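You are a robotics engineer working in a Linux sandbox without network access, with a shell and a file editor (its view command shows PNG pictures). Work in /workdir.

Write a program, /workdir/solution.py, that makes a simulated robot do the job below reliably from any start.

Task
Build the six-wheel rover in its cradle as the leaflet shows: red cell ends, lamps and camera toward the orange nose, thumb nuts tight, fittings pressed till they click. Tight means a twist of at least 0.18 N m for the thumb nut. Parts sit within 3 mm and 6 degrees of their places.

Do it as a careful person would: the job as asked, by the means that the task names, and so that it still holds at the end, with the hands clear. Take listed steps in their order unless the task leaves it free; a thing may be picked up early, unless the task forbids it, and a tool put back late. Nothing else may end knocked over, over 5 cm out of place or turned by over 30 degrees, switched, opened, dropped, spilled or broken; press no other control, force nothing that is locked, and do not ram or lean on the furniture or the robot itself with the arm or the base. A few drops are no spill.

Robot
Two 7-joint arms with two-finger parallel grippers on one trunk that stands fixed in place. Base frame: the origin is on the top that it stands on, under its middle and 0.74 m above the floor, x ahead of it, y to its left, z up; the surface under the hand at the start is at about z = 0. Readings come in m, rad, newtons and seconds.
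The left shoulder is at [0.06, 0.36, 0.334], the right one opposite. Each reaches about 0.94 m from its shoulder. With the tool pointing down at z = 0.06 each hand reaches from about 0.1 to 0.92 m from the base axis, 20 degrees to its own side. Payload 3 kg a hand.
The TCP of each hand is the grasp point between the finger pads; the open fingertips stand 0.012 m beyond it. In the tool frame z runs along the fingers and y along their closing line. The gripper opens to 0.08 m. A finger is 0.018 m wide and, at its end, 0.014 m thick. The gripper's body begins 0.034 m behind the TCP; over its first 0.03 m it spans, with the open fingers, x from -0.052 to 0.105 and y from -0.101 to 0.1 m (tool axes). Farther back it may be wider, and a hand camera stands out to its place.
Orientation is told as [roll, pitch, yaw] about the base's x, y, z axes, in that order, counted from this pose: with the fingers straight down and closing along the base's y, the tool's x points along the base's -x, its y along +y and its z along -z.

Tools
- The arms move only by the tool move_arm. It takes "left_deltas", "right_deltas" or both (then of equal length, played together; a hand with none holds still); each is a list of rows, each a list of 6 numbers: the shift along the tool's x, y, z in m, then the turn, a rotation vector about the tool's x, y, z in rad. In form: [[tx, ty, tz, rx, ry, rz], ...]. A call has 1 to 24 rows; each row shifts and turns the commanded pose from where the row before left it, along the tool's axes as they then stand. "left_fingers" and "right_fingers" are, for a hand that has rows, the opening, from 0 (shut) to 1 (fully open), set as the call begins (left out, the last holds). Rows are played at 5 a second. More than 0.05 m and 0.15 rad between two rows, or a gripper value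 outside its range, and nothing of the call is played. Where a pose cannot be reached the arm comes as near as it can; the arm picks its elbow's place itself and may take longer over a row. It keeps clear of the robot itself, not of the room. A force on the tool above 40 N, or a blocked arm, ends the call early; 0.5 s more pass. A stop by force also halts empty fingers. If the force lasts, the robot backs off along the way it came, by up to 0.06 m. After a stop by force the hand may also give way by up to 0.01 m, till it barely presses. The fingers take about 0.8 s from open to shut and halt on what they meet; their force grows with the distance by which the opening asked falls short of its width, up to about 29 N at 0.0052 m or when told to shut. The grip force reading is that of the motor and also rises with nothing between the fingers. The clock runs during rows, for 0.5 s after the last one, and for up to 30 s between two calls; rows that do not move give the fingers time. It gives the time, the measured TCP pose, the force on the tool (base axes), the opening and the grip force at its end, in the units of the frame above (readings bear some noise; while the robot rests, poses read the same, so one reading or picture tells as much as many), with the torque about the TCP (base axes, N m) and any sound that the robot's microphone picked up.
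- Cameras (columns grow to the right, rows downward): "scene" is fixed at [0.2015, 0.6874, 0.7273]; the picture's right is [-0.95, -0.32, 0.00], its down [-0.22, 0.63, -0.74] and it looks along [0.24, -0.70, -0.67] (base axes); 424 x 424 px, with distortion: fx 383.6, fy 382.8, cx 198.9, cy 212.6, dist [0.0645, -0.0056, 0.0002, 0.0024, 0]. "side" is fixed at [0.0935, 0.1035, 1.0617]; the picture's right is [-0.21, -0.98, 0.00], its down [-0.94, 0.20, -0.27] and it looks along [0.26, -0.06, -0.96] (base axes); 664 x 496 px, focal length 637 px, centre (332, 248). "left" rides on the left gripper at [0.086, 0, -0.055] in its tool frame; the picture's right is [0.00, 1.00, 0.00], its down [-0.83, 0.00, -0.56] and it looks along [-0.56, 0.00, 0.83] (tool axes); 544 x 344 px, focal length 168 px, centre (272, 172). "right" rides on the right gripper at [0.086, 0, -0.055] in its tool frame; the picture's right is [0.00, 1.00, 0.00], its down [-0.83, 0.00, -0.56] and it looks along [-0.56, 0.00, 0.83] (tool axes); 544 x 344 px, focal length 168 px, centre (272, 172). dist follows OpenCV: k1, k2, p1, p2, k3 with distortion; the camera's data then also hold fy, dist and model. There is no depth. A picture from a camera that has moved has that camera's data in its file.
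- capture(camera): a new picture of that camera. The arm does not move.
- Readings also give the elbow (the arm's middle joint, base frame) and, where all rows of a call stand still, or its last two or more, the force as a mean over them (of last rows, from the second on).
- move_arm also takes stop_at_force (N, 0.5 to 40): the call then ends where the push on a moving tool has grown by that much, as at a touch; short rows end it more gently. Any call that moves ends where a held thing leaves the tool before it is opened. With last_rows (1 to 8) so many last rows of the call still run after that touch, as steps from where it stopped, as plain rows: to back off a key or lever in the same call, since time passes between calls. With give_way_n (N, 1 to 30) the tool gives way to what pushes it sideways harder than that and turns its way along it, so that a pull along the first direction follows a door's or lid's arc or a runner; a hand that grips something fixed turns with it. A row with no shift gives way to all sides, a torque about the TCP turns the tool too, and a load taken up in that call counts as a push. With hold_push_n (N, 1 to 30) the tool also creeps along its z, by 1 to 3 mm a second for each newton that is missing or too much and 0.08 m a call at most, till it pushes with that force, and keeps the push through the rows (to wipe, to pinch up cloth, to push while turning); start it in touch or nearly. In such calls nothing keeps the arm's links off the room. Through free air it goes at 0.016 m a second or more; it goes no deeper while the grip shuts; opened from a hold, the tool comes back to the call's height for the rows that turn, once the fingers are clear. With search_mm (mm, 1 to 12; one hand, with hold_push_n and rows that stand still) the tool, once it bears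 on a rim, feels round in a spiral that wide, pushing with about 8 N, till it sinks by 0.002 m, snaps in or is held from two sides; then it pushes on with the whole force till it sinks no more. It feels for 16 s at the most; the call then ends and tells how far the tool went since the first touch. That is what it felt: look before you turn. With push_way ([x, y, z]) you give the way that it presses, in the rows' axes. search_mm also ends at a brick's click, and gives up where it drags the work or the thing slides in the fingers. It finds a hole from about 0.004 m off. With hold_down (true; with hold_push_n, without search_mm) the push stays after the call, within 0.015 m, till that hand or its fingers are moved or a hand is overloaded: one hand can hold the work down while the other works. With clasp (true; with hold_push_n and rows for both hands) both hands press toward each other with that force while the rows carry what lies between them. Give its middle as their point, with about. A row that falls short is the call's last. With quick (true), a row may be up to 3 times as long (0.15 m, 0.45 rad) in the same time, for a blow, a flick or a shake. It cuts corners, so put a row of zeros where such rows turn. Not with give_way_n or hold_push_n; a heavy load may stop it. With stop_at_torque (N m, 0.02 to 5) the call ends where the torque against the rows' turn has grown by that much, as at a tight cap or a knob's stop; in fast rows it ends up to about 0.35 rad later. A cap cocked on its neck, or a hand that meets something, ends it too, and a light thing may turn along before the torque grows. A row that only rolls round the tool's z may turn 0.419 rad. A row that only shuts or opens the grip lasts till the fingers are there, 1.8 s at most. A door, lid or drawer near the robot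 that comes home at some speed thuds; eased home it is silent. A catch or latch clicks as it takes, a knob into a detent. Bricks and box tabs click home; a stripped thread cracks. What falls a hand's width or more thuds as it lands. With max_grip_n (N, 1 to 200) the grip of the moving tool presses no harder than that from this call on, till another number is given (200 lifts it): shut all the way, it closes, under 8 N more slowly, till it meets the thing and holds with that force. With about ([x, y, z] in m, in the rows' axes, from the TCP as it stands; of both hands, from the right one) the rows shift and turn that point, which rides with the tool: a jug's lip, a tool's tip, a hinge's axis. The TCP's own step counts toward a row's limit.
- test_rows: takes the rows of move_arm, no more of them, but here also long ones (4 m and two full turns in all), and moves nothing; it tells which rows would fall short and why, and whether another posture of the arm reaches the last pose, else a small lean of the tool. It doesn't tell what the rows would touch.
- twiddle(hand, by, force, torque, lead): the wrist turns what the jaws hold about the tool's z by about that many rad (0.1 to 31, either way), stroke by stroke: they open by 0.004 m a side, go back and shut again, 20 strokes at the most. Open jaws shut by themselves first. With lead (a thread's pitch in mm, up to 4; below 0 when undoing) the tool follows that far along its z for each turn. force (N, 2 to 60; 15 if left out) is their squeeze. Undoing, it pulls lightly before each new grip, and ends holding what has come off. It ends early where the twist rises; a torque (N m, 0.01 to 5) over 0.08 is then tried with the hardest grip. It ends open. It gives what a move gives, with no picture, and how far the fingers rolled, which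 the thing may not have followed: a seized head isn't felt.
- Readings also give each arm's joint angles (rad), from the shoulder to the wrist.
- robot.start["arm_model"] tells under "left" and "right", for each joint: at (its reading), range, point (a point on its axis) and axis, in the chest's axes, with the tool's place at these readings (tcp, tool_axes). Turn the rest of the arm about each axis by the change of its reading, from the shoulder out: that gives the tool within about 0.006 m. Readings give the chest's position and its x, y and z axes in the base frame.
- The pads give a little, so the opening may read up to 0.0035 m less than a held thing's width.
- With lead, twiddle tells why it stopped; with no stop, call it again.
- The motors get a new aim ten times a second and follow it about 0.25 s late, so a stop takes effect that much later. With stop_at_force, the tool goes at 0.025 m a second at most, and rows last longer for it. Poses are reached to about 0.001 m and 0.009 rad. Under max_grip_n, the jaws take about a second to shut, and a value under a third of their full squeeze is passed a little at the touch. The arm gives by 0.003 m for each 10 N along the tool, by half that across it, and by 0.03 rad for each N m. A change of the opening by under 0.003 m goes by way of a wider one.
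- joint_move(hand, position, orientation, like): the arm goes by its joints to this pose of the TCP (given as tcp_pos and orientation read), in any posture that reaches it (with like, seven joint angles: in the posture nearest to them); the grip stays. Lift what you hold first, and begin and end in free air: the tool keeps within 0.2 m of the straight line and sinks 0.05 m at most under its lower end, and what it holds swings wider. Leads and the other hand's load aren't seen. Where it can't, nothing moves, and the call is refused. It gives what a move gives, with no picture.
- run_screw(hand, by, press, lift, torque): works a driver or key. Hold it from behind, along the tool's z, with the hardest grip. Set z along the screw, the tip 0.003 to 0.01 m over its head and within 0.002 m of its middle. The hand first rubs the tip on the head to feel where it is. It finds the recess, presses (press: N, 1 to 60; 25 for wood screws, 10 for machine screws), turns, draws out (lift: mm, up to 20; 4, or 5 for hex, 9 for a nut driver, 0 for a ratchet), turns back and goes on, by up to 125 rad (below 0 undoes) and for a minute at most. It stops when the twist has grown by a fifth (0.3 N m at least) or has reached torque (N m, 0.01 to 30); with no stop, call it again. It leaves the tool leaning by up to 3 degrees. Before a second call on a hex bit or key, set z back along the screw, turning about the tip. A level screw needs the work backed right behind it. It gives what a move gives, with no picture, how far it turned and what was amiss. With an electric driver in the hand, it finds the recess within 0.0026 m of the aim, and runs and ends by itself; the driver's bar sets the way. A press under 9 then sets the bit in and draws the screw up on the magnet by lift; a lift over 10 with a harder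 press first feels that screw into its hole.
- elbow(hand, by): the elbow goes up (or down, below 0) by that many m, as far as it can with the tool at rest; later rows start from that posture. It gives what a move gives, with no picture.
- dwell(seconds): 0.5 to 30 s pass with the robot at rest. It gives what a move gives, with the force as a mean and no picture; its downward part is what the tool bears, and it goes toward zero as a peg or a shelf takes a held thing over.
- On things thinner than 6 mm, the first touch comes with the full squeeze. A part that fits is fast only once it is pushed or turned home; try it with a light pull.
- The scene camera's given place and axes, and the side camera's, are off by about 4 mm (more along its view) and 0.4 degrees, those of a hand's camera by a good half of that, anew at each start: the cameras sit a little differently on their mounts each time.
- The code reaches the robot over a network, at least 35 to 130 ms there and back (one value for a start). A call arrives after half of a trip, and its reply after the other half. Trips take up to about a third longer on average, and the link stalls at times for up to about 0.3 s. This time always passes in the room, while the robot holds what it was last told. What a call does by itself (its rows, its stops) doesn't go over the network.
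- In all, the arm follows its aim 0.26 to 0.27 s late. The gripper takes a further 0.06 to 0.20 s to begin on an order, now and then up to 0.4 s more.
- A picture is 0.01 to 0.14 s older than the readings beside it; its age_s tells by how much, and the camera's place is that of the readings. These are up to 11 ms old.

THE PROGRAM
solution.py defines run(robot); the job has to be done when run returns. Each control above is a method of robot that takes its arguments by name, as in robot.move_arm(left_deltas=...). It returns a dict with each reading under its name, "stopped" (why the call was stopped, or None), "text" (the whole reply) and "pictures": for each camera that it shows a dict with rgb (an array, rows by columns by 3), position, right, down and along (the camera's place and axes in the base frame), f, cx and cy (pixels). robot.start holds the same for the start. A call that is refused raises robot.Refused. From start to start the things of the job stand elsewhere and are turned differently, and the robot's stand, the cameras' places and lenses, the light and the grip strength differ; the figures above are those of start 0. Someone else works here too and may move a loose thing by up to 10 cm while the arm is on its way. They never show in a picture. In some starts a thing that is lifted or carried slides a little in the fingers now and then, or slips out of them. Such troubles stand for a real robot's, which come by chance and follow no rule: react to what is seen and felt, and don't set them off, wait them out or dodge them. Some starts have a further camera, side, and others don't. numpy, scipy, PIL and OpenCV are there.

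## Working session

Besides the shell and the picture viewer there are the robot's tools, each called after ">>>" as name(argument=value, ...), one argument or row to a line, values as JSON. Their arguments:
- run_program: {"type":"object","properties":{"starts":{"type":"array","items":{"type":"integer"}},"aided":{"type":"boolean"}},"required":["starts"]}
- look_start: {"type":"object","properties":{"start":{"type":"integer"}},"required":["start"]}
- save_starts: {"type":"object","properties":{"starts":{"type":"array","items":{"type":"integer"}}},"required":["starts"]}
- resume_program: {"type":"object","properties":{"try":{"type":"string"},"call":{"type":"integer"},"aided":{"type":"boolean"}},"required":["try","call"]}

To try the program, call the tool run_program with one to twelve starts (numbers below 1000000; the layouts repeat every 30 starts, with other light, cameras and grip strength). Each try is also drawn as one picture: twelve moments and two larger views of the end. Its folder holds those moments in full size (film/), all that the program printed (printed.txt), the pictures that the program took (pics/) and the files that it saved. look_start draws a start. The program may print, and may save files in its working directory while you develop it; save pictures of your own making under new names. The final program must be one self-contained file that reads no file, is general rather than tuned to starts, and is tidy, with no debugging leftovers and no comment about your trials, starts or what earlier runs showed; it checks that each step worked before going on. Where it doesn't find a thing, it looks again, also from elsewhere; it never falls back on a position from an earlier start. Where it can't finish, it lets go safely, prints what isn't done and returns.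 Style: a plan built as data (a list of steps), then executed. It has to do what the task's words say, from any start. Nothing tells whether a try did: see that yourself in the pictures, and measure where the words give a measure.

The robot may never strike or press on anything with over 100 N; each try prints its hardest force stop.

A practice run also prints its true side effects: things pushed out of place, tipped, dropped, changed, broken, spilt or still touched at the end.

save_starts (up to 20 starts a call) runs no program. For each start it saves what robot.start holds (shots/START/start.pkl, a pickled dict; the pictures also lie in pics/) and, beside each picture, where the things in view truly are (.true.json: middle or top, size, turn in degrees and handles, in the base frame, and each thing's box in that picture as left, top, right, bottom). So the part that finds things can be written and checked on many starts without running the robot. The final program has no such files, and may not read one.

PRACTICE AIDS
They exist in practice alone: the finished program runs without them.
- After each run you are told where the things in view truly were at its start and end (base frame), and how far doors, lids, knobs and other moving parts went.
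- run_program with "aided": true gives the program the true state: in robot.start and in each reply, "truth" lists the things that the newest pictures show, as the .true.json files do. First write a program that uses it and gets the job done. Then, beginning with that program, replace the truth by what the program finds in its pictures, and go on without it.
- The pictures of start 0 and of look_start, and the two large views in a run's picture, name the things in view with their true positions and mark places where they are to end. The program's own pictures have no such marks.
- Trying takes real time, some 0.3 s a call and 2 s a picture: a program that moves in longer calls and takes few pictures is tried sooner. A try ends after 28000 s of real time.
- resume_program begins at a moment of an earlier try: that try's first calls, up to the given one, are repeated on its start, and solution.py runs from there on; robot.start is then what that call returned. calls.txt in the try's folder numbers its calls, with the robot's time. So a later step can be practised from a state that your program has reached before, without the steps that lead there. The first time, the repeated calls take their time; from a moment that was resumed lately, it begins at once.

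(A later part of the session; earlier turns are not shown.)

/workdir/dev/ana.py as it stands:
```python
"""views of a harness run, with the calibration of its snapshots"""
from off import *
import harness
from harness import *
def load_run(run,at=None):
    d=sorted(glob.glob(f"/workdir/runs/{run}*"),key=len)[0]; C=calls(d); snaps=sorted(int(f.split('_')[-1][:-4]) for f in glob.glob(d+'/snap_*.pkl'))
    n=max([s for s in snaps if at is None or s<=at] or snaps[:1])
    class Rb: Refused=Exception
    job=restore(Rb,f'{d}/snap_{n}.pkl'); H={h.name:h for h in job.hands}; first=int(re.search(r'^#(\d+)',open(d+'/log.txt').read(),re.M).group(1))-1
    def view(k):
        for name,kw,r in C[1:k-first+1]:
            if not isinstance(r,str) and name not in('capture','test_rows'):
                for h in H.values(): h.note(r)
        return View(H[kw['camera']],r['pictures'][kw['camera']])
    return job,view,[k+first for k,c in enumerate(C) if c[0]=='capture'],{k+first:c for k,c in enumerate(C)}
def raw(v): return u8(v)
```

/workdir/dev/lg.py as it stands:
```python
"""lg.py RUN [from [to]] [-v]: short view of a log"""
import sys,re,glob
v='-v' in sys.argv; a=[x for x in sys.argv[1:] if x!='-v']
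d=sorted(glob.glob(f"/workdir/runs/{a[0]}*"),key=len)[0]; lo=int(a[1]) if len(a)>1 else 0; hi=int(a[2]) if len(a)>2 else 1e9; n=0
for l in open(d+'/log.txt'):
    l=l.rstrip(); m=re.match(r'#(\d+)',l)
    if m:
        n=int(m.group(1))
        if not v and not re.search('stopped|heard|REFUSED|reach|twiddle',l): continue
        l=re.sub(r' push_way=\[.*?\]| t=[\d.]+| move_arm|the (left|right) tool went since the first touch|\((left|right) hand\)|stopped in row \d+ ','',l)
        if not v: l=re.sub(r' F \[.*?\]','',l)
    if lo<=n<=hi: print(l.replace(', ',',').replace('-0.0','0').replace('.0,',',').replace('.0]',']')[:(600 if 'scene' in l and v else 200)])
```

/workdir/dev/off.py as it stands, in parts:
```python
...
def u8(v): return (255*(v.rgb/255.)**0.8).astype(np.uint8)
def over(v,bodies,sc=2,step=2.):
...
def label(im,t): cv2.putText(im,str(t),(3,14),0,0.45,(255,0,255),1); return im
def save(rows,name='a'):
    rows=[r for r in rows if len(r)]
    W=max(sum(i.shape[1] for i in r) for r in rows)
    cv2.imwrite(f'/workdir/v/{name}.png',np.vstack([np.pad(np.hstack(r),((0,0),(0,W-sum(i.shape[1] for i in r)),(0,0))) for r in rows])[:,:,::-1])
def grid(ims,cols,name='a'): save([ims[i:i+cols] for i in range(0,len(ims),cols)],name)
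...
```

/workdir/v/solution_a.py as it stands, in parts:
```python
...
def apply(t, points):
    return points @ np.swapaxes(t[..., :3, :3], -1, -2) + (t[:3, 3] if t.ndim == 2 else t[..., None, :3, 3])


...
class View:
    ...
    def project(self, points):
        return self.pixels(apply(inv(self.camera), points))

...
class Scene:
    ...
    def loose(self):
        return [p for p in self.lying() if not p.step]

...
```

```bash
cd /workdir; cat dev/off.py | head -50; cd dev; python - <<'E'
from ana import *
job,view,pics,C=load_run('037_start19',660)
ims=[raw(view(k)) for k in (670,675,677,679)]
save(grid(ims,2))
for k in (672,673,674): print(k,C[k][1],C[k][2]['text'])
E
```

```text
"""offline helpers: recorded pictures as Views"""
import sys,glob,pickle,time,json; sys.path[:0]=['/workdir/src','/workdir/tools','/workdir/dev']
from s3_vision import *
np.set_printoptions(suppress=True,precision=2,linewidth=160)
def rd_pose(r,h): return pose(1000*np.array(r[h+'_tcp_pos']),Rotation.from_euler('xyz',r[h+'_orientation']).as_matrix()@TOOL_DOWN)
def pic_pose(p): return pose(1000*np.array(p['position']),rot(rotvec(np.stack([p['right'],p['down'],p['along']],1))))
class H:
    def __init__(s,name,n):
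        st=pickle.load(open(f'/workdir/shots/{n%30}/start.pkl','rb'))
        s.name=name; s.opening=80; s.mount_error=pose(); s.base=pose()
def station(n):
    T=[t for c in('side','scene','left','right') for t in json.load(open(f'/workdir/shots/{n%30}/pics/000_{c}.true.json'))['things'] if t['name']=='camera mast'][0]['centre']
    return pose((T[0]*1000-150,T[1]*1000+180,0),rot(-90*DEG*Z))
def load(run):
    d=glob.glob(f'/workdir/runs/{run}')[0]; n=int(d.split('start')[-1])
    S=pickle.load(open(d+'/shots.pkl','rb')); hands={h:H(h,n) for h in('left','right')}
    for h in hands.values():
        h.base=inv(station(n))
        M=[untwist(inv(rd_pose(s['read'],h.name))@pic_pose(s['pic'])) for s in S if s['cam']==h.name]
        if M:
            h.mount=pose((85.65,0,-54.5),twist(np.median(M,0))[:3,:3])
            h.camera_bias=np.median([(pic_pose(s['pic'])-rd_pose(s['read'],h.name)@h.mount)[:3,3] for s in S if s['cam']==h.name],0)
    V=[]
    for s in S:
        h=hands[s['cam']]; h.opening=1000*s['read'][h.name+'_opening']; v=View(h,s['pic']); v.tag=s['tag']; v.joints=np.array(s['read'][h.name+'_joint angles']); v.truth=s.get('truth'); V.append(v)
    return n,hands,V
def u8(v): return (255*(v.rgb/255.)**0.8).astype(np.uint8)
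def over(v,bodies,sc=2,step=2.):
    im=cv2.resize(u8(v),None,fx=sc,fy=sc,interpolation=cv2.INTER_CUBIC)
    near,_=v.draw(bodies); near=cv2.erode(near,np.ones((3,3)))
    for b in bodies:
        eye=apply(inv(b.place),v.camera[:3,3]); 
        if not any(s.sharp for s in b.shape.solids): continue
        P=apply(b.place,b.shape.outline(eye,step)[0]); uv,z=v.project(P)
        k=(z>10)&(v.read(near,uv)*(z-1.5)<1); uv=np.rint((uv[k]+0.5)*sc-0.5).astype(int); uv=uv[(uv>=0).all(1)&(uv<im.shape[1::-1]).all(1)]
        im[uv[:,1],uv[:,0]]=(255,255,0)
    return im
def zoom(v,c,half,n=240,bodies=(),step=None):
    C=v.camera; d=unit(c-C[:3,3]); D=np.linalg.norm(c-C[:3,3]); up=Z if abs(d[2])<0.97 else Y
    r=unit(np.cross(d,up)); dn=np.cross(d,r); g=(np.arange(n)-(n-1)/2)/(n/2)*half
    uv=v.project(c+g[None,:,None]*r+g[:,None,None]*dn)[0].astype(np.float32)
    im=cv2.remap(u8(v),uv[...,0],uv[...,1],cv2.INTER_CUBIC)
    for b in bodies:
        eye=apply(inv(b.place),C[:3,3]); P=np.concatenate([s.outline(eye,step or half/20)[0] for s in b.shape.solids])
        P=P[b.shape.cast(eye,unit(P-eye))[0]>np.linalg.norm(P-eye,axis=1)-0.8]; q=apply(b.place,P)-C[:3,3]
        uv=np.rint(np.c_[q@r,q@dn]/(q@d)[:,None]*D/half*n/2+(n-1)/2).astype(int); uv=uv[(uv>=0).all(1)&(uv<n).all(1)]
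        im[uv[:,1],uv[:,0]]=(255,255,0)
    return im
def label(im,t): cv2.putText(im,str(t),(3,14),0,0.45,(255,0,255),1); return im
def save(rows,name='a'):Traceback (most recent call last):
  File "<stdin>", line 4, in <module>
  File "/workdir/dev/off.py", line 51, in save
    rows=[r for r in rows if len(r)]
                     ^^^^
TypeError: 'NoneType' object is not iterable
```

View /workdir/v/a.png

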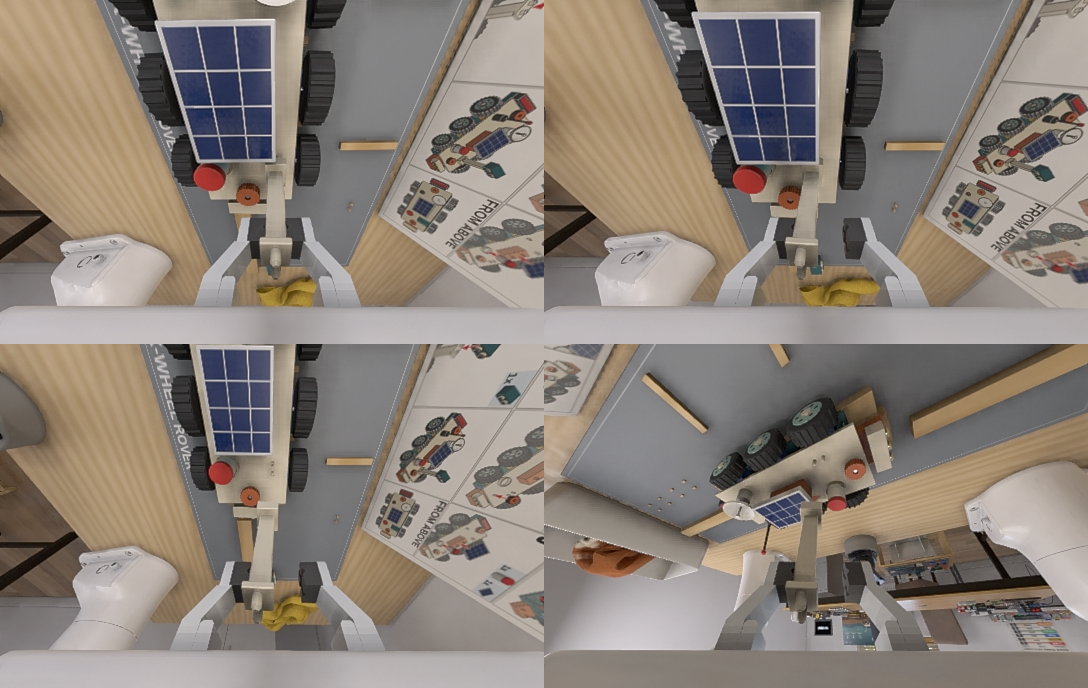

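```bash
cd /workdir; cat src/s2_models.py; grep -h "take mast\|offer.*w=11.4" runs/03[57]*/log.txt | cut -c1-100
```

```text
from s1_geometry import *  # SECTION

# ======================================================================================
# What the things look like.  The world frame is the cradle's: origin on the table under
# the middle of the chassis, x toward the nose, z up.  A part's own frame has its origin
# in the middle of its foot and, once the part is built in, its x toward the nose.
# ======================================================================================

MAT_TOP, PLATE_TOP, BLOCK_TOP, DECK_FOOT = 10.0, 36.0, 48.0, 63.4
WALL, SHELF_FRONT, SHELF_FOOT, SHELF_TOP = 438.0, 357.0, 360.0, 490.0
BOTH = (1, -1)


def pegs(colour, spots, z):
    return [s for at in spots for s in (rod(colour, 2.45, (z, z + 7), at), rod(colour, (2.45, 1.5), (z + 7, z + 9), at))]


def holes(spots, z=0.0, radius=3.0):
    return [rod('black', radius, (z - 0.08, z + 0.08), at) for at in spots]


def chassis_solids():
    z = PLATE_TOP
    solids = [box('teal', 104.7, 49.9, (z - 5.5, z))]
    for side, colour in ((1, 'blue'), (-1, 'yellow')):
        solids += pegs(colour, [(x + 9 * e, 36 * side) for x in (-70, 0, 70) for e in BOTH], z)
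    for e, colour in ((1, 'orange'), (-1, 'teal')):
        solids += [box(colour, (104.7 * e, 139.8 * e), 24.8, (z - 5.5, BLOCK_TOP)),
                   rod('teal', 7, (z, DECK_FOOT), (96 * e, 0)),
                   rod('steel', 3, (DECK_FOOT, z + 41), (96 * e, 0)),
                   rod('steel', (3, 2), (z + 41, z + 44), (96 * e, 0), sharp=False)]
        solids += pegs(colour, [(128 * e, 14), (128 * e, -14)], BLOCK_TOP)
        solids += [box('teal', (92.2 * e, 99.8 * e), (34.2 * f, 41.8 * f), (z, DECK_FOOT)) for f in BOTH]
        for x in (18 * e, 62 * e):
            solids += [box('black', (x - 2.5, x + 2.5), 12.2, (z, z + 4), sharp=False)]
            solids += [box('black', (x - 2.5, x + 2.5), (9.5 * f, 12.2 * f), (z, z + 8.3)) for f in BOTH]
    for x, colour in ((74.3, 'red'), (-5.6, 'red'), (5.6, 'steel'), (-74.3, 'steel')):
        solids += [box(colour, (x - 0.6, x + 0.6), 6, (z, z + 15), sharp=False)]
    return solids


def cradle_solids():
    solids = [box('wood', 139.8, 47.9, (MAT_TOP, PLATE_TOP - 5.5))]
    return solids + [box('wood', (32.1 * e, 37.9 * e), (50.6 * f, 56.4 * f), (MAT_TOP, PLATE_TOP))
                     for e in BOTH for f in BOTH]


def ground_solids():
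    return [box('table', 645, (-500, WALL), (-30, 0), sharp=False),
            box('grey', 380, (-125, 195), (0, MAT_TOP), sharp=False)]


def furniture_solids():
    """The rails, battens and pins on the mat, the leaflet on its stand behind it, the bin and the cloth at its ends."""
    solids = [box('wood', (175.2 * e, 374.8 * e), (-37.8, -12.2), (MAT_TOP, 26.5)) for e in BOTH]
    solids += [box('wood', (65 * e, 75 * e), (110, 180), (MAT_TOP, 18), sharp=False) for e in BOTH]
    solids += [box('wood', (x - 4, x + 4), (y - 2, y + 2), (MAT_TOP, 15), sharp=False)
               for x in (-337, -293, -242, -198) for y in (54.5, 74)]
    solids += moved([box('paper', 210, (0, 297), (-3, 0))], pose((0, 208.8, 7.6), rot(60 * DEG * X)))
    solids += [box('stand', 205, (215, WALL), (0, 8), sharp=False), box('bin', (-642, -402), (-115, 195), (0, 91), sharp=False),
               box('cloth', (450, 630), (-35, 210), (0, 2), sharp=False)]
    return solids


def robot_solids(shoulders):
    """The feet of the arms and the pole between them, in the robot's base frame."""
    solids = [rod('robot', 50, (0, 60), sharp=False), rod('robot', 42, (60, 330), (-10, 0), sharp=False)]
    for x, y, z in shoulders:
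        solids += [box('robot', (x - 154, x + 30), (y - 95, y + 95), (0, 60), sharp=False),
                   rod('robot', 74, (0, 140), (x, y), sharp=False), rod('robot', 62, (140, z + 60), (x, y), sharp=False)]
    return solids


def wheel_solids(colour):
    return [box(colour, 16.8, 12.8, (0, 23.8)), box('white', 9, 7.1, (23.8, 23.9)),
            rod('black', 28.4, (17, 35), (0, 11.3), 1), rod('mint', 17.8, (35, 36.3), (0, 11.3), 1),
            rod('black', 4, (12.8, 17), (0, 11.3), 1, sharp=False)] + holes([(9, 0), (-9, 0)])


def cell_solids():
    return [rod('green', 9, (-32, 20), (0, 9), 0), rod('red', 8.9, (20, 32), (0, 9), 0)]


def bumper_solids():
    return [box('black', 8.8, 27.8, (0, 15.8)), box('red', 6, 25, (15.8, 16))]


def lamp_solids():
    return ([box('cream', 8.85, 27.85, (0, 17.7))] + holes([(0, 14), (0, -14)])
            + [s for y in (-17, 0, 17) for s in (rod('steel', 3.5, (8.85, 11.2), (y, 9.7), 0, sharp=False),
                                                 rod('yellow', 4.7, (11.2, 12.9), (y, 9.7), 0))])


def deck_solids():
    return ([box('cream', 112, 47, (0, 4)), box('orange', 29.6, 11.7, (4, 25.7)),
             rod('cream', 14.4, (4, 11.2), (60, -27)), rod('cream', 12.2, (11.2, 11.25), (60, -27)),
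             box('orange', (16, 27), (-35.5, -26), (4, 4.05), sharp=False)]
            + holes([(96, 0), (-96, 0)], 4, 3.4) + pegs('orange', [(14, 0), (-14, 0)], 25.7)
            + pegs('cream', [(56, 28), (68, 28), (-64, 29.5), (-64, -30)], 4))


def nut_solids():
    return [rod('orange', 12.2, (4, 13.8)), rod('orange', 7, (0, 4))] + holes([(0, 0)], 13.8) + holes([(0, 0)])


def canister_solids():
    return [rod('steel', 11.6, (0, 26)), rod('red', 12.3, (26, 32.5))]


def panel_solids():
    return [box('black', 22.7, 11.5, (0, 13)), box('white', 37.6, 27.7, (13, 20)), box('navy', 35, 25.2, (20, 20.1))]


def mast_solids():
    return ([box('cream', 11.9, 8.9, (0, 11)), box('cream', 5.7, 5.7, (11, 78)), box('cream', 10.9, 7.9, (78, 81))]
            + pegs('cream', [(6, 0), (-6, 0)], 81) + holes([(6, 0), (-6, 0)]))


def whip_solids():
    return [rod('black', 9, (0, 20)), rod('black', 2, (20, 70)), rod('red', 3.4, (70, 77), sharp=False)]


def dish_solids():
    return [rod('white', 9.8, (0, 20)), rod('white', 4.5, (20, 25), sharp=False),
            rod('white', (9, 21), (25, 33), sharp=False), rod('white', 21.2, (33, 35.3)),
            rod('white', 1.5, (35.3, 43), sharp=False), rod('white', 3, (43, 45), sharp=False)] + holes([(0, 0)])


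def camera_solids():
    return ([box('teal', 11.9, 20.9, (0, 21.6))] + holes([(6, 0), (-6, 0)])
            + [s for f in BOTH for s in (rod('cream', 7.2, (11.9, 16), (10.5 * f, 12), 0),
                                         rod('black', 4.8, (16, 16.1), (10.5 * f, 12), 0))])


def finger_solids(opening):
    """Both fingers in the tool frame."""
    h = opening / 2
    return [box('hand', half, (h * e, (h + thick) * e), zs) for e in BOTH
            for half, thick, zs in ((9, 14.5, (-5, 12)), (9.5, 21, (-16, -5)), (10.5, 26.5, (-36, -16)))]


def palm_solids():
    """The gripper's body with the camera, in the tool frame."""
    return [box('hand', 21, 101, (-50, -34)), box('hand', 32, 103, (-110, -50)), box('hand', (-52, -30), 17, (-90, -42)),
            box('hand', (68, 105), 18, (-78, -38)), box('hand', (30, 90), 15, (-110, -58))]
> take mast left c=0.07 tilt 0 w=11.4 g=[0, 0, 71] at [180, 150, 10] up [-0.01  0.    1.  ]
> offer left c=0.00 tilt 0 w=11.4 g=[1, 0, 71] at [62, 27, 67] up [0. 0. 1.]
> take mast left c=0.07 tilt 0 w=11.4 g=[0, 0, 71] at [179, 151, 10] up [-0. -0.  1.]
> offer left c=0.00 tilt 0 w=11.4 g=[-1, 0, 71] at [63, 27, 67] up [0. 0. 1.]
> take mast left c=0.07 tilt 0 w=11.4 g=[0, 0, 71] at [180, 150, 10] up [-0.  0.  1.]
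> offer left c=0.00 tilt 0 w=11.4 g=[0, 0, 71] at [62, 27, 67] up [0. 0. 1.]
> take mast right c=0.05 tilt 0 w=11.4 g=[0, 0, 71] at [180, 149, 10] up [-0.  0.  1.]
> take mast right c=0.02 tilt 0 w=11.4 g=[0, 0, 71] at [-62, -219, 0] up [-0. -0.  1.]
> offer right c=0.05 tilt 0 w=11.4 g=[1, 0, 70] at [63, 28, 67] up [0. 0. 1.]
> take mast right c=0.04 tilt 0 w=11.4 g=[0, 0, 71] at [180, 150, 10] up [-0.  0.  1.]
> take mast left c=0.09 tilt 0 w=11.4 g=[0, 0, 71] at [64, -218, 0] up [-0. -0.  1.]
> offer left c=0.08 tilt 0 w=11.4 g=[0, 0, 72] at [62, 27, 67] up [0. 0. 1.]
> take mast left c=0.07 tilt 1 w=11.4 g=[0, 0, 71] at [180, 150, 10] up [0.01 0.   1.  ]
> take mast left c=0.00 tilt 0 w=11.4 g=[0, 0, 71] at [-300, 241, 0] up [ 0.01 -0.    1.  ]
> take mast left c=0.00 tilt 0 w=11.4 g=[0, 0, 71] at [-300, 240, 0] up [ 0. -0.  1.]
> offer left c=0.00 tilt 0 w=11.4 g=[1, 0, 70] at [62, 28, 67] up [0. 0. 1.]
> take mast right c=0.04 tilt 0 w=11.4 g=[0, 0, 71] at [180, 150, 10] up [0.01 0.   1.  ]
> take mast right c=0.02 tilt 1 w=11.4 g=[0, 0, 61] at [33, -201, 0] up [-0.01 -0.01  1.  ]
> take mast right c=0.02 tilt 0 w=11.4 g=[0, 0, 61] at [32, -201, 0] up [-0. -0.  1.]
> offer right c=0.08 tilt 0 w=11.4 g=[-1, 0, 61] at [62, 28, 67] up [0. 0. 1.]
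> take mast left c=0.00 tilt 0 w=11.4 g=[0, 0, 68] at [250, 128, 10] up [-0. -0.  1.]
> offer left c=0.03 tilt 0 w=11.4 g=[0, 0, 68] at [62, 28, 67] up [0. 0. 1.]
> take mast right c=0.04 tilt 0 w=11.4 g=[0, 0, 71] at [180, 150, 10] up [-0.  0.  1.]
> offer right c=0.00 tilt 0 w=11.4 g=[0, 0, 70] at [61, 28, 67] up [0. 0. 1.]
> take mast left c=0.10 tilt 0 w=11.4 g=[0, 0, 71] at [179, 150, 10] up [-0.    0.01  1.  ]
> take mast left c=0.57 tilt 0 w=11.4 g=[0, 0, 71] at [179, 151, 10] up [-0.  0.  1.]
> offer left c=0.00 tilt 0 w=11.4 g=[0, 0, 71] at [62, 27, 67] up [0. 0. 1.]
> take mast right c=0.04 tilt 0 w=11.4 g=[0, 0, 71] at [181, 150, 10] up [-0.  0.  1.]
> offer right c=0.00 tilt 0 w=11.4 g=[-1, 0, 70] at [61, 29, 67] up [0. 0. 1.]
> take mast left c=0.07 tilt 0 w=11.4 g=[0, 0, 71] at [180, 150, 10] up [ 0. -0.  1.]
> offer left c=0.00 tilt 0 w=11.4 g=[1, 0, 72] at [62, 27, 67] up [0. 0. 1.]
> take mast left c=0.00 tilt 0 w=11.4 g=[0, 0, 68] at [62, 26, 72] up [0. 0. 1.]
> take mast left c=0.46 tilt 0 w=11.4 g=[0, 0, 61] at [62, 26, 72] up [0. 0. 1.]
> take mast left c=0.45 tilt 0 w=11.4 g=[0, 0, 61] at [62, 26, 71] up [0. 0. 1.]
> take mast left c=0.45 tilt 0 w=11.4 g=[0, 0, 71] at [63, 26, 77] up [0. 0. 1.]
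> take mast left c=0.45 tilt 0 w=11.4 g=[0, 0, 61] at [63, 26, 72] up [0. 0. 1.]
> take mast left c=0.45 tilt 0 w=11.4 g=[0, 0, 61] at [62, 26, 72] up [0. 0. 1.]
> take mast left c=0.44 tilt 0 w=11.4 g=[0, 0, 61] at [62, 26, 71] up [0. 0. 1.]
> take mast left c=0.46 tilt 0 w=11.4 g=[0, 0, 71] at [62, 26, 76] up [0. 0. 1.]
> take mast left c=0.01 tilt 6 w=11.4 g=[0, 0, 71] at [50, 17, 109] up [-0.06  0.08  1.  ]
> take mast left c=0.07 tilt 0 w=11.4 g=[0, 0, 71] at [181, 150, 10] up [-0.  0.  1.]
> take mast left c=0.07 tilt 0 w=11.4 g=[0, 0, 71] at [180, 150, 10] up [-0. -0.  1.]
> offer left c=0.00 tilt 0 w=11.4 g=[0, 0, 71] at [62, 27, 67] up [0. 0. 1.]
> take mast left c=0.06 tilt 1 w=11.4 g=[0, 0, 71] at [180, 151, 10] up [-0.01 -0.01  1.  ]
> offer left c=0.00 tilt 0 w=11.4 g=[0, 0, 71] at [61, 27, 67] up [0. 0. 1.]
```

```bash
cd /workdir/dev; python - <<'E'
from ana import *
job,view,pics,C=load_run('037_start19',660)
ims=[]
for k in (661,670,677):
    v=view(k)
    # rectify onto the plane x=+9 of the tool
    ys=np.arange(-35,35,1/6); zs=np.arange(20,-40,-1/6)
    P=np.stack(np.broadcast_arrays(9.0,ys[None],zs[:,None]),-1)
    uv=v.project(apply(v.tool,P.reshape(-1,3)))[0].astype(np.float32).reshape(len(zs),len(ys),2)
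    im=cv2.remap(u8(v),uv[...,0],uv[...,1],cv2.INTER_CUBIC)
    for z in range(-30,20,10): 
        r=int((20-z)*6); im[r,::6]=(255,255,0); cv2.putText(im,str(z),(2,r),0,.4,(255,0,255),1)
    for e in (1,-1): im[::6,int((35+e*v.hand.opening/2)*6)]=(255,0,0)
    ims.append(im)
save([ims])
for k in (672,673,674): print(k,C[k][2]['text'][-900:])
E
```

```text
672 ing: 0.0113
left_gripper_force: 41.0
left_joint angles: [0.86, 0.257, 0.063, 2.288, -0.005, 0.607, -0.654]
left_elbow: [0.1615, 0.2332, 0.6213]
right_tcp_pos: [0.2404, -0.3595, 0.564]
right_orientation: [0.0, -0.041, 0.0]
right_ft_force: [-0.5, 0.0, 1.0]
right_mean force: [-0.12, 0.05, -0.03]
right_wrist_torque: [0.03, -0.01, 0.01]
right_opening: 0.0731
right_gripper_force: 0.1
right_joint angles: [-0.002, -1.1, 0.002, 2.299, 0.002, 1.901, 0.0]
right_elbow: [-0.1851, -0.3585, 0.5527]
left joints allow a turn about the tool's z of: [3.665, -3.316]
the left tool went since the first touch: [-0.0013, -0.0014, -0.0079]
chest position: [0.0001, 0.0001, 0.334]
chest axes: [[1.0, 0.0, 0.0], [0.0, 1.0, 0.0], [0.0, 0.0, 1.0]]
heard: snap
stops so far: 1, the hardest at 40 N
stopped in row 5 (left hand): it sank and bears again, or is held from two sides; the commanded pose is now the measured one
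673 me_s: 1414.8
left_tcp_pos: [0.3807, -0.0638, 0.1425]
left_orientation: [-0.016, -0.002, -1.58]
left_ft_force: [6.9, 1.1, 4.9]
left_mean force: [4.71, 0.59, 4.17]
left_wrist_torque: [0.01, 0.09, 0.03]
left_opening: 0.0285
left_gripper_force: 0.1
left_joint angles: [0.857, 0.255, 0.063, 2.283, -0.002, 0.613, -0.661]
left_elbow: [0.1596, 0.2349, 0.6195]
right_tcp_pos: [0.2404, -0.3596, 0.564]
right_orientation: [0.0, -0.041, 0.0]
right_ft_force: [0.9, 0.1, 0.2]
right_mean force: [-0.2, 0.27, -0.03]
right_wrist_torque: [0.0, -0.01, -0.01]
right_opening: 0.0731
right_gripper_force: 0.1
right_joint angles: [-0.002, -1.1, 0.002, 2.299, 0.002, 1.901, 0.0]
right_elbow: [-0.1851, -0.3585, 0.5527]
left joints allow a turn about the tool's z of: [3.665, -3.316]
chest position: [0.0001, 0.0001, 0.334]
chest axes: [[1.0, 0.0, 0.0], [0.0, 1.0, 0.0], [0.0, 0.0, 1.0]]
stops so far: 1, the hardest at 40 N
674 ce: [-1.4, -0.1, 5.9]
left_wrist_torque: [-0.04, 0.05, 0.0]
left_opening: 0.0295
left_gripper_force: 0.3
left_joint angles: [0.855, 0.232, 0.068, 2.288, -0.002, 0.632, -0.66]
left_elbow: [0.1555, 0.2422, 0.6238]
right_tcp_pos: [0.2404, -0.3595, 0.564]
right_orientation: [0.0, -0.041, 0.0]
right_ft_force: [-0.2, 0.4, -0.4]
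right_wrist_torque: [0.0, 0.01, 0.02]
right_opening: 0.0731
right_gripper_force: 0.0
right_joint angles: [-0.002, -1.1, 0.002, 2.299, 0.002, 1.901, 0.0]
right_elbow: [-0.1851, -0.3585, 0.5527]
left joints allow a turn about the tool's z of: [3.665, -2.793]
chest position: [0.0001, 0.0001, 0.334]
chest axes: [[1.0, 0.0, 0.0001], [0.0, 1.0, 0.0], [-0.0001, 0.0, 1.0]]
heard: pop
stops so far: 1, the hardest at 40 N
stopped in row 1 (left hand): the force on the tool changed by as much as was asked; the commanded pose now lies on the row's line, as far along as the tool got
```

View /workdir/v/a.png

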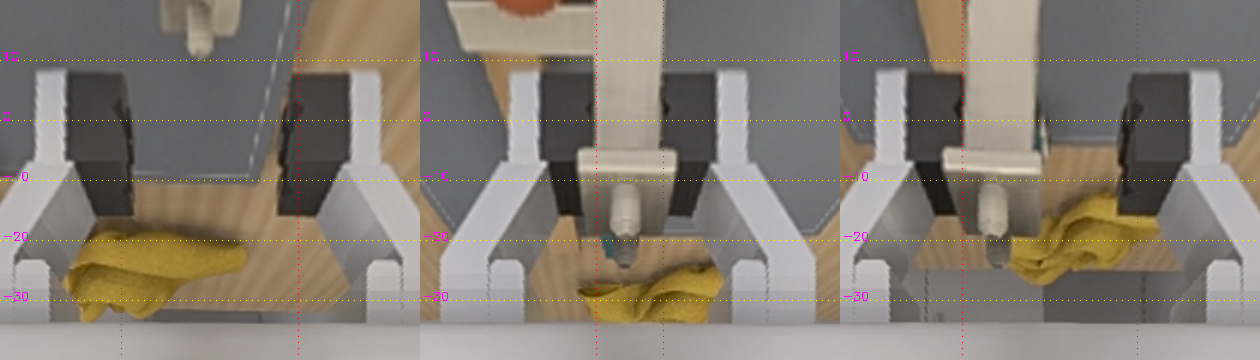

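```bash
cd /workdir; python dev/lg.py 037_start19 735 900 | grep -v "fit fitted\|fit seat\|fit measure" | cut -c1-170 | head -90
```

```text
  height 8.1
> take mast left c=0.46 tilt 0 w=11.4 g=[0,0,71] at [62,26,76] up [0. 0. 1.]
  fit take sup 0.24 [-1.5,-1.1,0,0,0,0.1]
!! In step 9,mast at x = 62 mm: the mast is no longer where it was.
== #740 step 9,mast at x = 62 mm cpu 107
  height inf
  lose camera [353,21,21] review
#749 joint_move  -> [321.4,-323.2,186.2] op 29.1 heard: thud
  scene + [('camera',[352,20,21])] missing []
  guess mast [46,16,153] up [06  0.08  1.  ] m 1.00 s 0.41 lead 66
> take mast left c=0.01 tilt 6 w=11.4 g=[0,0,71] at [50,17,109] up [06  0.08  1.  ]
  fit take sup 0.43 [-0.6,0.1,0,0,0,2.1]
!! In step 9,mast at x = 62 mm: the fingers shut to 0 mm on the mast.
== #760 step 9,mast at x = 62 mm cpu 109
  height 0.1
!! Done: step 9,mast at x = 62 mm.
== #764 step 10,camera at x = 0 mm cpu 109
  guess camera [352,20,22] up [01 02  1.  ] m 1.00 s 0.70 lead 149
> take camera left c=0.00 tilt 2 w=41.8 g=[0,0,21] at [352,19,11] up [01 02  1.  ]
  fit take sup 0.87 [1.1,0.4,0,0,0,-0.7]
> offer left c=0.05 tilt 0 w=41.8 g=[1,0,20] at [62,26,148] up [0. 0. 1.]
> insert from [ 0.4  0.5 13. ]
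  rel [-0.9 -0.2 -3.4] F [ 0.  -0.6 -1.1] T [0.02 0.01 0.  ]
  rel [ -1.2  -0.  -33.5] F [ 0.7  0.9 -0.5] T [0.02 0.   0.01]
== #786 step 10,camera at x = 0 mm cpu 111
  lose camera [60,24,125] review
  route via 1
  scene + [('camera',[59,3,88])] missing []
!! In step 10,camera at x = 0 mm: the camera is not where it was.
== #793 step 10,camera at x = 0 mm cpu 112
  route via 1
  route via 1
  guess camera [61,5,89] up [ 0.01 -1.    0.01] m 0.81 s 0.37 lead 1
  guess camera [61,2,89] up [-0.    1.    0.03] m 0.69 s 0.41 lead 19
  route via 1
  lose camera [61,5,89] review
  route via 1
  route via 1
  scene + [('camera',[57,4,89])] missing []
  guess camera [59,6,100] up [-0.1   0.99  0.01] m 0.61 s 0.39 lead 10
  guess camera [53,5,89] up [03  1.   03] m 0.62 s 0.35 lead 11
  lose camera [57,4,89] inspect
  scene + [('camera',[61,4,90])] missing []
!! In step 10,camera at x = 0 mm: the camera is not where it was.
== #818 step 10,camera at x = 0 mm cpu 118
  route via 1
  guess camera [56,1,92] up [-0.22 -0.96  0.18] m 0.72 s 0.45 lead 0
  guess camera [59,4,90] up [06 -0.99 -0.13] m 0.72 s 0.41 lead 5
  guess camera [60,4,90] up [03 -0.99 -0.11] m 0.73 s 0.43 lead 10
  lose camera [60,4,90] review
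  route via 1
  route via 1
  scene + [('camera',[57,4,89])] missing []
  guess camera [60,5,131] up [0.   1.   0.08] m 0.15 s 0.27 lead -146
  lose camera [57,4,89] inspect
  route via 1
  route via 1
  scene + [] missing ['camera']
  scene + [] missing ['camera']
  scene + [] missing ['camera']
  route via 1
  scene + [] missing ['camera']
  scene + [] missing ['camera']
  scene + [] missing ['camera']
  scene + [] missing ['camera']
  route via 1
  route via 1
  route via 1
```

```bash
cd /workdir; python dev/lg.py 037_start0 232 420 | grep -v "fit fitted\|fit seat\|fit measure\|route via" | cut -c1-190 | head -70; grep "scene +" runs/037_start0/log.txt | head -1 | cut -c1-900
```

```text
> offer right c=0.31 tilt 0 w=18.0 g=[1,26,46] at [-72,-36,36] up [0. 0. 1.]
> insert from [ 0.1  0.7 22.9]
#237 right=11 stop_at_force=7.0 -> [287.4,71.9,82.3] op 19.3 heard: snap | : force
  rel [-0.5 -0.4  0.9] F [ 0.2  0.9 -0.2] T [09 -0.16 04]
  height 0.3
!! Done: step 4,yellow wheel at x = -70 mm.
== #240 step 4,yellow wheel at x = 0 mm cpu 53
  guess yellow wheel [-287,217,25] up [-0.44  0.32  0.84] m 0.95 s 0.81 lead 589
> take yellow wheel right c=2.54 tilt 19 w=18.0 g=[-24,26,39] at [-284,208,12] up [-0.44  0.32  0.84]
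  fit take sup 0.74 [0.2,0.2,0,0.1,0,-0.5]
#248 right=2 stop_at_force=5.0 -> [556.2,291.7,82.1] op 36.3 : force
!! In step 4,yellow wheel at x = 0 mm: the fingers did not get down to the yellow wheel.
== #250 step 4,yellow wheel at x = 0 mm cpu 54
  guess yellow wheel [-287,217,25] up [-0.44  0.33  0.84] m 1.00 s 0.73 lead 172
> take yellow wheel left c=2.93 tilt 32 w=56.8 g=[0,30,16] at [-285,208,12] up [-0.44  0.33  0.84]
!! In step 4,yellow wheel at x = 0 mm: there is no free way for the left hand.
== #257 step 4,yellow wheel at x = 0 mm cpu 55
  guess yellow wheel [-288,217,25] up [-0.45  0.3   0.84] m 1.00 s 0.70 lead 177
> take yellow wheel right c=3.05 tilt 17 w=18.0 g=[-24,26,39] at [-285,207,12] up [-0.45  0.3   0.84]
  fit take sup 0.73 [1.1,0.8,0,0,0,-0.9]
#269 right=2 stop_at_force=5.0 -> [557.4,292.1,80.9] op 36.3 : force
!! In step 4,yellow wheel at x = 0 mm: the fingers did not get down to the yellow wheel.
== #271 step 4,yellow wheel at x = 0 mm cpu 56
  guess yellow wheel [-287,217,25] up [-0.44  0.31  0.84] m 1.00 s 0.76 lead 255
> take yellow wheel left c=3.21 tilt 32 w=56.8 g=[0,30,16] at [-284,208,12] up [-0.44  0.31  0.84]
!! In step 4,yellow wheel at x = 0 mm: there is no free way for the left hand.
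== #279 step 4,yellow wheel at x = 0 mm cpu 57
  guess yellow wheel [-287,217,25] up [-0.46  0.31  0.83] m 1.00 s 0.76 lead 528
> take yellow wheel right c=3.57 tilt 18 w=18.0 g=[-24,26,39] at [-285,208,12] up [-0.46  0.31  0.83]
  fit take sup 0.73 [0.6,0.4,0,0,0,0.1]
#290 right=2 stop_at_force=5.0 -> [557.5,289.4,81.5] op 36.3 : force
!! In step 4,yellow wheel at x = 0 mm: the fingers did not get down to the yellow wheel.
== #292 step 4,yellow wheel at x = 0 mm cpu 58
  guess yellow wheel [-287,218,25] up [-0.44  0.31  0.84] m 1.00 s 0.76 lead 270
> take yellow wheel right c=4.05 tilt 37 w=18.0 g=[-36,26,16] at [-284,208,12] up [-0.44  0.31  0.84]
  fit take sup 0.81 [0,-0.7,0,0,0,-0.5]
> put right c=1.05 tilt 15 w=18.0 g=[-36,26,17] at [-85,-184,20] up [-0.71  0.    0.71]
#306 joint_move  -> [548,313.6,127.1] op 0.0 stopped : the held thing left the tool; the commanded pose is now the measured one
!! In step 4,yellow wheel at x = 0 mm: the right hand was stopped (stopped (right hand): the held thing left the tool; the commanded pose is now the measured one).
== #306 step 4,yellow wheel at x = 0 mm cpu 60
  lose yellow wheel [-287,217,25] unload
  scene + [] missing ['yellow wheel']
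  scene + [] missing ['yellow wheel']
  scene + [] missing ['yellow wheel']
  scene + [] missing ['yellow wheel']
  scene + [('yellow wheel',[476,-407,27])] missing []
  lose yellow wheel [476,-407,27] review
  scene + [] missing ['yellow wheel']
  scene + [] missing ['yellow wheel']
  scene + [] missing ['yellow wheel']
  scene + [] missing ['yellow wheel']
  scene + [] missing ['yellow wheel']
  scene + [] missing ['yellow wheel']
  scene + [] missing ['yellow wheel']
  scene + [] missing ['yellow wheel']
  scene + [] missing ['yellow wheel']
!! In step 4,yellow wheel at x = 0 mm: the yellow wheel is not where it was.
== #415 step 4,yellow wheel at x = 0 mm cpu 90
  scene + [('deck', [-9, 137, 36]), ('blue wheel', [195, 49, 39]), ('blue wheel', [119, -132, 28]), ('blue wheel', [62, -159, 25]), ('yellow wheel', [-115, -124, 29]), ('yellow wheel', [-275, -36, 39]), ('yellow wheel', [-287, 217, 25]), ('cell', [-317, 39, 19]), ('cell', [-269, -180, 9]), ('solar panel', [378, 163, 20]), ('camera', [336, 27, 21]), ('thumb nut', [-229, 25, 17]), ('thumb nut', [-340, 121, 17]), ('dish', [411, 66, 17]), ('lamp bar', [345, -107, 20]), ('mast', [180, 150, 55]), ('bumper', [-180, -74, 19]), ('canister', [293, 158, 26]), ('whip', [-222, 145, 49])] missing []
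```

```bash
cd /workdir; python dev/lg.py 037_start0 243 250 -v | cut -c1-200;  python dev/lg.py 037_start0 255 257 -v | cut -c1-200; python dev/lg.py 037_start0 300 322 -v | cut -c1-200; cd dev; python - <<'E'
from ana import *
job,view,pics,C=load_run('037_start0',245)
ks=[k for k in pics if 244<k<330]
print(ks)
ims=[label(cv2.resize(raw(view(k)),None,fx=.75,fy=.75),k) for k in [ks[0]]+[k for k in ks if k>298][:5]]
grid(ims,3)
E
```

```text
#243 joint_move  -> [554.1,281,124.8] F [0.2,-0.2,-0.2] op 36.3
#244 pic 72 right
  guess yellow wheel [-287,217,25] up [-0.44  0.32  0.84] m 0.95 s 0.81 lead 589
> take yellow wheel right c=2.54 tilt 19 w=18.0 g=[-24,26,39] at [-284,208,12] up [-0.44  0.32  0.84]
#245 right=1 f=0.45 -> [553.9,281.1,124.8] F [-0.4,1,-0.2] op 36.3
#246 joint_move  -> [556,290,106.8] F [0.1,0.2,-0.4] op 36.3
#247 pic 73 right
  fit take sup 0.74 [0.2,0.2,0,0.1,0,-0.5]
#248 right=2 stop_at_force=5.0 -> [556.2,291.7,82.1] F [-0.2,0.2,0.9] op 36.3 : force
#249 right=1 f=0.454 -> [556.4,290.8,82.5] F [0.3,-0.3,0.2] op 36.3
#250 right=2 stop_at_force=8.0 -> [555.5,290.4,107.8] F [0.1,-0.7,0.4] op 36.3
!! In step 4,yellow wheel at x = 0 mm: the fingers did not get down to the yellow wheel.
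== #250 step 4,yellow wheel at x = 0 mm cpu 54
#255 joint_move  -> [566.5,300.7,123.9] F [-0.8,-0.1,-0.8] op 36.0
#256 pic 75 left
  guess yellow wheel [-287,217,25] up [-0.44  0.33  0.84] m 1.00 s 0.73 lead 172
> take yellow wheel left c=2.93 tilt 32 w=56.8 g=[0,30,16] at [-285,208,12] up [-0.44  0.33  0.84]
#257 left=1 f=0.847 -> [566.7,300.5,124.2] F [0,-0.1,0.1] op 67.9
!! In step 4,yellow wheel at x = 0 mm: there is no free way for the left hand.
== #257 step 4,yellow wheel at x = 0 mm cpu 55
  route via 1
#300 right=1 -> [535.6,315.5,89.7] F [-0.5,0.5,0.2] op 36.3
#301 pic 86 right
  fit take sup 0.81 [0,-0.7,0,0,0,-0.5]
#302 right=2 stop_at_force=5.0 -> [547.2,311.2,49.9] F [0,-0.4,0] op 36.3
#303 right=1 f=0.0 -> [547,311.2,49.5] F [1,-0.6,-0.1] op 19.4
#304 right=1 stop_at_force=16.0 -> [548.5,313.1,74.8] F [0,0.5,-0.2] op 19.4
> put right c=1.05 tilt 15 w=18.0 g=[-36,26,17] at [-85,-184,20] up [-0.71  0.    0.71]
#305 right=3 -> [547.7,313.7,126.9] F [0.3,-0.2,0.3] op 0.0
#306 joint_move  -> [548,313.6,127.1] F [0.2,0.3,-0.8] op 0.0 stopped : the held thing left the tool; the commanded pose is now the measured one
!! In step 4,yellow wheel at x = 0 mm: the right hand was stopped (stopped (right hand): the held thing left the tool; the commanded pose is now the measured one).
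== #306 step 4,yellow wheel at x = 0 mm cpu 60
  lose yellow wheel [-287,217,25] unload
#307 right=1 stop_at_force=16.0 -> [547.5,313.7,157.4] F [-0.2,0.1,0.6] op 0.0
#308 joint_move  -> [489.6,313.7,187.7] F [0.6,0.4,1.3] op 0.0
#309 pic 87 right
#310 joint_move  -> [547.8,242.6,181.2] F [0.3,-0.1,-0.2] op 0.0
#311 pic 88 right
  scene + [] missing ['yellow wheel']
#312 joint_move  -> [476.7,313.4,181.4] F [-1.1,-0.1,0.5] op 0.0
#313 pic 89 right
  scene + [] missing ['yellow wheel']
#314 joint_move  -> [543.7,-117.6,518.2] F [-0.6,-0.7,0.9] op 0.0
#315 joint_move  -> [239.9,-360.1,563.9] F [0,0.3,-0.6] op 0.0
#316 joint_move  -> [548.4,384.3,181.3] F [-0.4,-1,-0.8] op 65.0
#317 pic 90 left
  scene + [] missing ['yellow wheel']
#318 joint_move  -> [219.3,-36.3,142.4] F [-0.5,0.1,0.9] op 65.0
#319 pic 91 left
#320 joint_move  -> [317.8,220.1,142.3] F [0.4,0.3,0.3] op 65.0
#321 pic 92 left
#322 joint_move  -> [449.3,203.5,142.5] F [-0.7,0.1,-0.9] op 65.0
[247, 252, 256, 260, 263, 268, 273, 276, 281, 283, 289, 294, 297, 301, 309, 311, 313, 317, 319, 321, 323, 325, 327]
```

View /workdir/v/a.png

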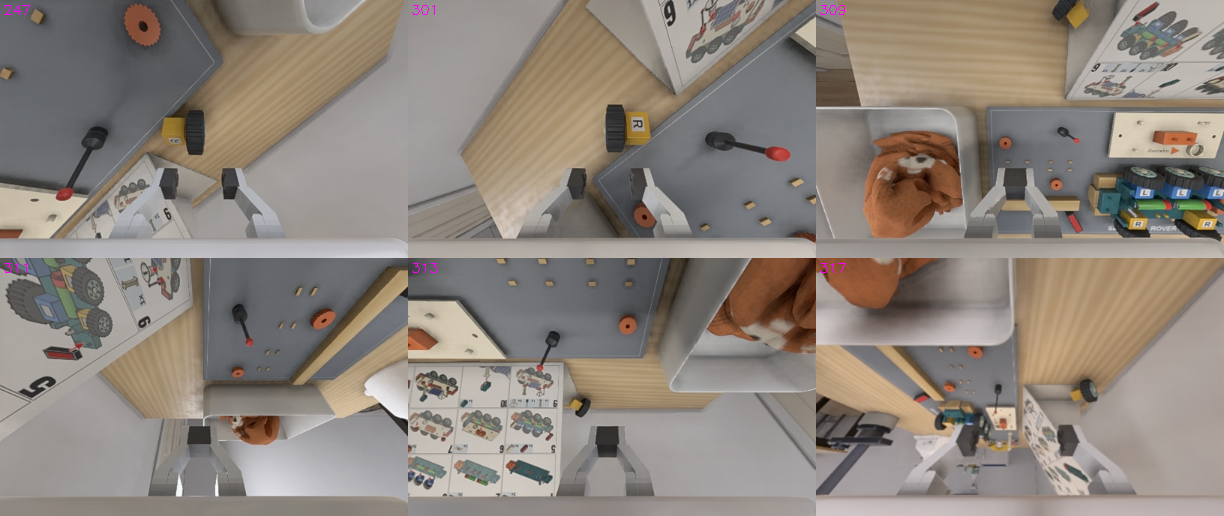

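View /workdir/runs/037_start0/film.png

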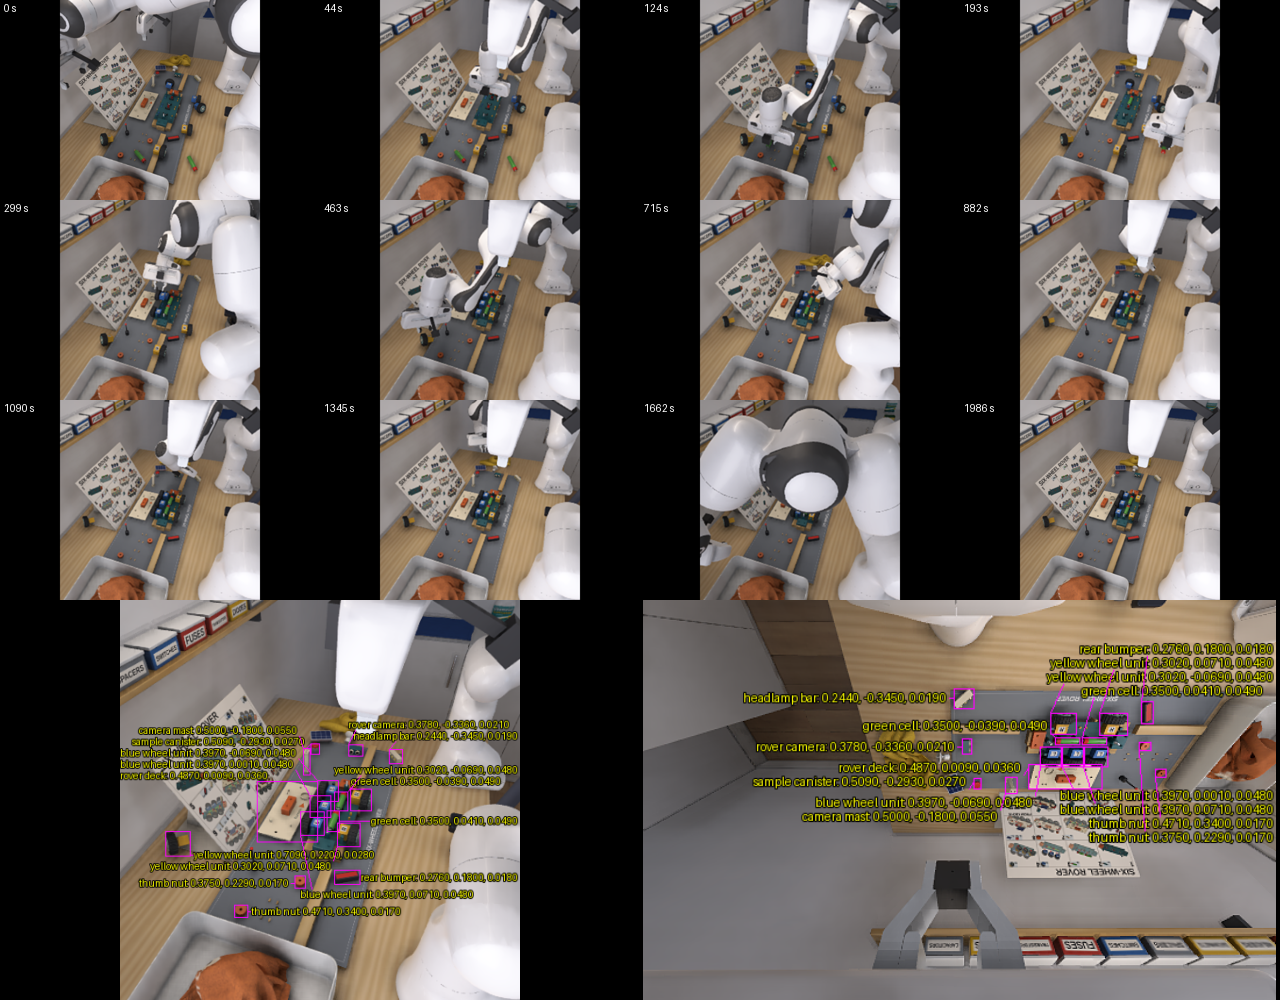

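```bash
cd /workdir; python dev/lg.py 037_start21 95 240 | grep -v "fit fitted\|fit seat\|fit measure\|route via" | cut -c1-150 | head -40; cd dev; python - <<'E'
from ana import *
job,view,pics,C=load_run('037_start21',100)
ks=[k for k in pics if 95<k<125]
print(ks)
sc=job.scene
ims=[label(over(view(k),[sc.furniture]+sc.loose(),1),k) for k in ks[:4]]
grid(ims,2)
E
```

```text
> insert from [-1.2  0.8 15.9]
#99 left=9 stop_at_force=7.0 -> [350,8.6,67.2] op 16.9 : force
  rel [ 0.9  0.9 11.8] F [-0.2 -0.1 -0.5] T [02 01 01]
#100 left=5 hold_push_n=20.0 search_mm=4 -> [349.8,8.4,55.6] op 16.9 : [0002,0.0001,0055] | heard: snap | : it sank and bears again,or is held from tw
  rel [1.1 0.7 0.2] F [-0.9  0.2  0.9] T [0. 0. 0.]
  height 0.3
!! Done: step 2,cell at x = 40 mm.
== #103 step 2,cell at x = -40 mm cpu 40
  guess cell [-237,261,22] up [-0.43  0.21  0.88] m 0.95 s 0.49 lead 999
> shove cell left c=1.45 tilt 33 w=0.0 g=[-41,51,-12] at [-240,280,14] up [-0.43  0.21  0.88] [0,24,0]
== #114 step 2,cell at x = -40 mm cpu 45
  lose cell [-242,283,22] review
  scene + [('cell',[-237,263,22])] missing []
!! In step 2,cell at x = -40 mm: the cell is not where it was.
== #122 step 2,cell at x = -40 mm cpu 47
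  guess cell [-237,265,22] up [-0.43  0.2   0.88] m 0.90 s 0.39 lead 999
  guess cell [-238,264,22] up [-0.42 -0.12  0.9 ] m 0.77 s 0.45 lead 999
  guess cell [-239,264,22] up [-0.45 -0.12  0.88] m 0.77 s 0.42 lead 999
> shove cell left c=1.39 tilt 33 w=0.0 g=[-40,55,7] at [-239,285,14] up [-0.45 -0.12  0.88] [0,24,0]
== #140 step 2,cell at x = -40 mm cpu 54
  lose cell [-243,286,22] review
  scene + [('cell',[-237,264,22])] missing []
!! In step 2,cell at x = -40 mm: the cell is not where it was.
== #148 step 2,cell at x = -40 mm cpu 56
  guess cell [-237,265,21] up [-0.42  0.15  0.9 ] m 0.92 s 0.43 lead 999
  guess cell [-237,264,20] up [-0.38  0.2   0.9 ] m 0.81 s 0.42 lead 999
  guess cell [-237,266,22] up [-0.43 04  0.9 ] m 0.74 s 0.36 lead 999
  guess cell [-237,265,22] up [-0.43 -0.28  0.86] m 0.71 s 0.37 lead 999
  lose cell [-237,264,20] inspect
  scene + [('cell',[-237,263,22])] missing []
!! In step 2,cell at x = -40 mm: the cell is not where it was.
== #169 step 2,cell at x = -40 mm cpu 60
  guess cell [-238,264,22] up [-0.43  0.26  0.86] m 0.93 s 0.49 lead 999
> shove cell left c=1.69 tilt 33 w=0.0 g=[-42,48,-15] at [-241,282,14] up [-0.43  0.26  0.86] [0,24,0]
== #179 step 2,cell at x = -40 mm cpu 65
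  lose cell [-243,286,22] review
  scene + [('cell',[-235,266,25])] missing []
!! In step 2,cell at x = -40 mm: the cell is not where it was.
== #187 step 2,cell at x = -40 mm cpu 67
  guess cell [-238,264,15] up [-0.19 03 -0.98] m 1.00 s 0.62 lead 999
[96, 98, 103, 106, 109, 118, 120, 122, 124]
```

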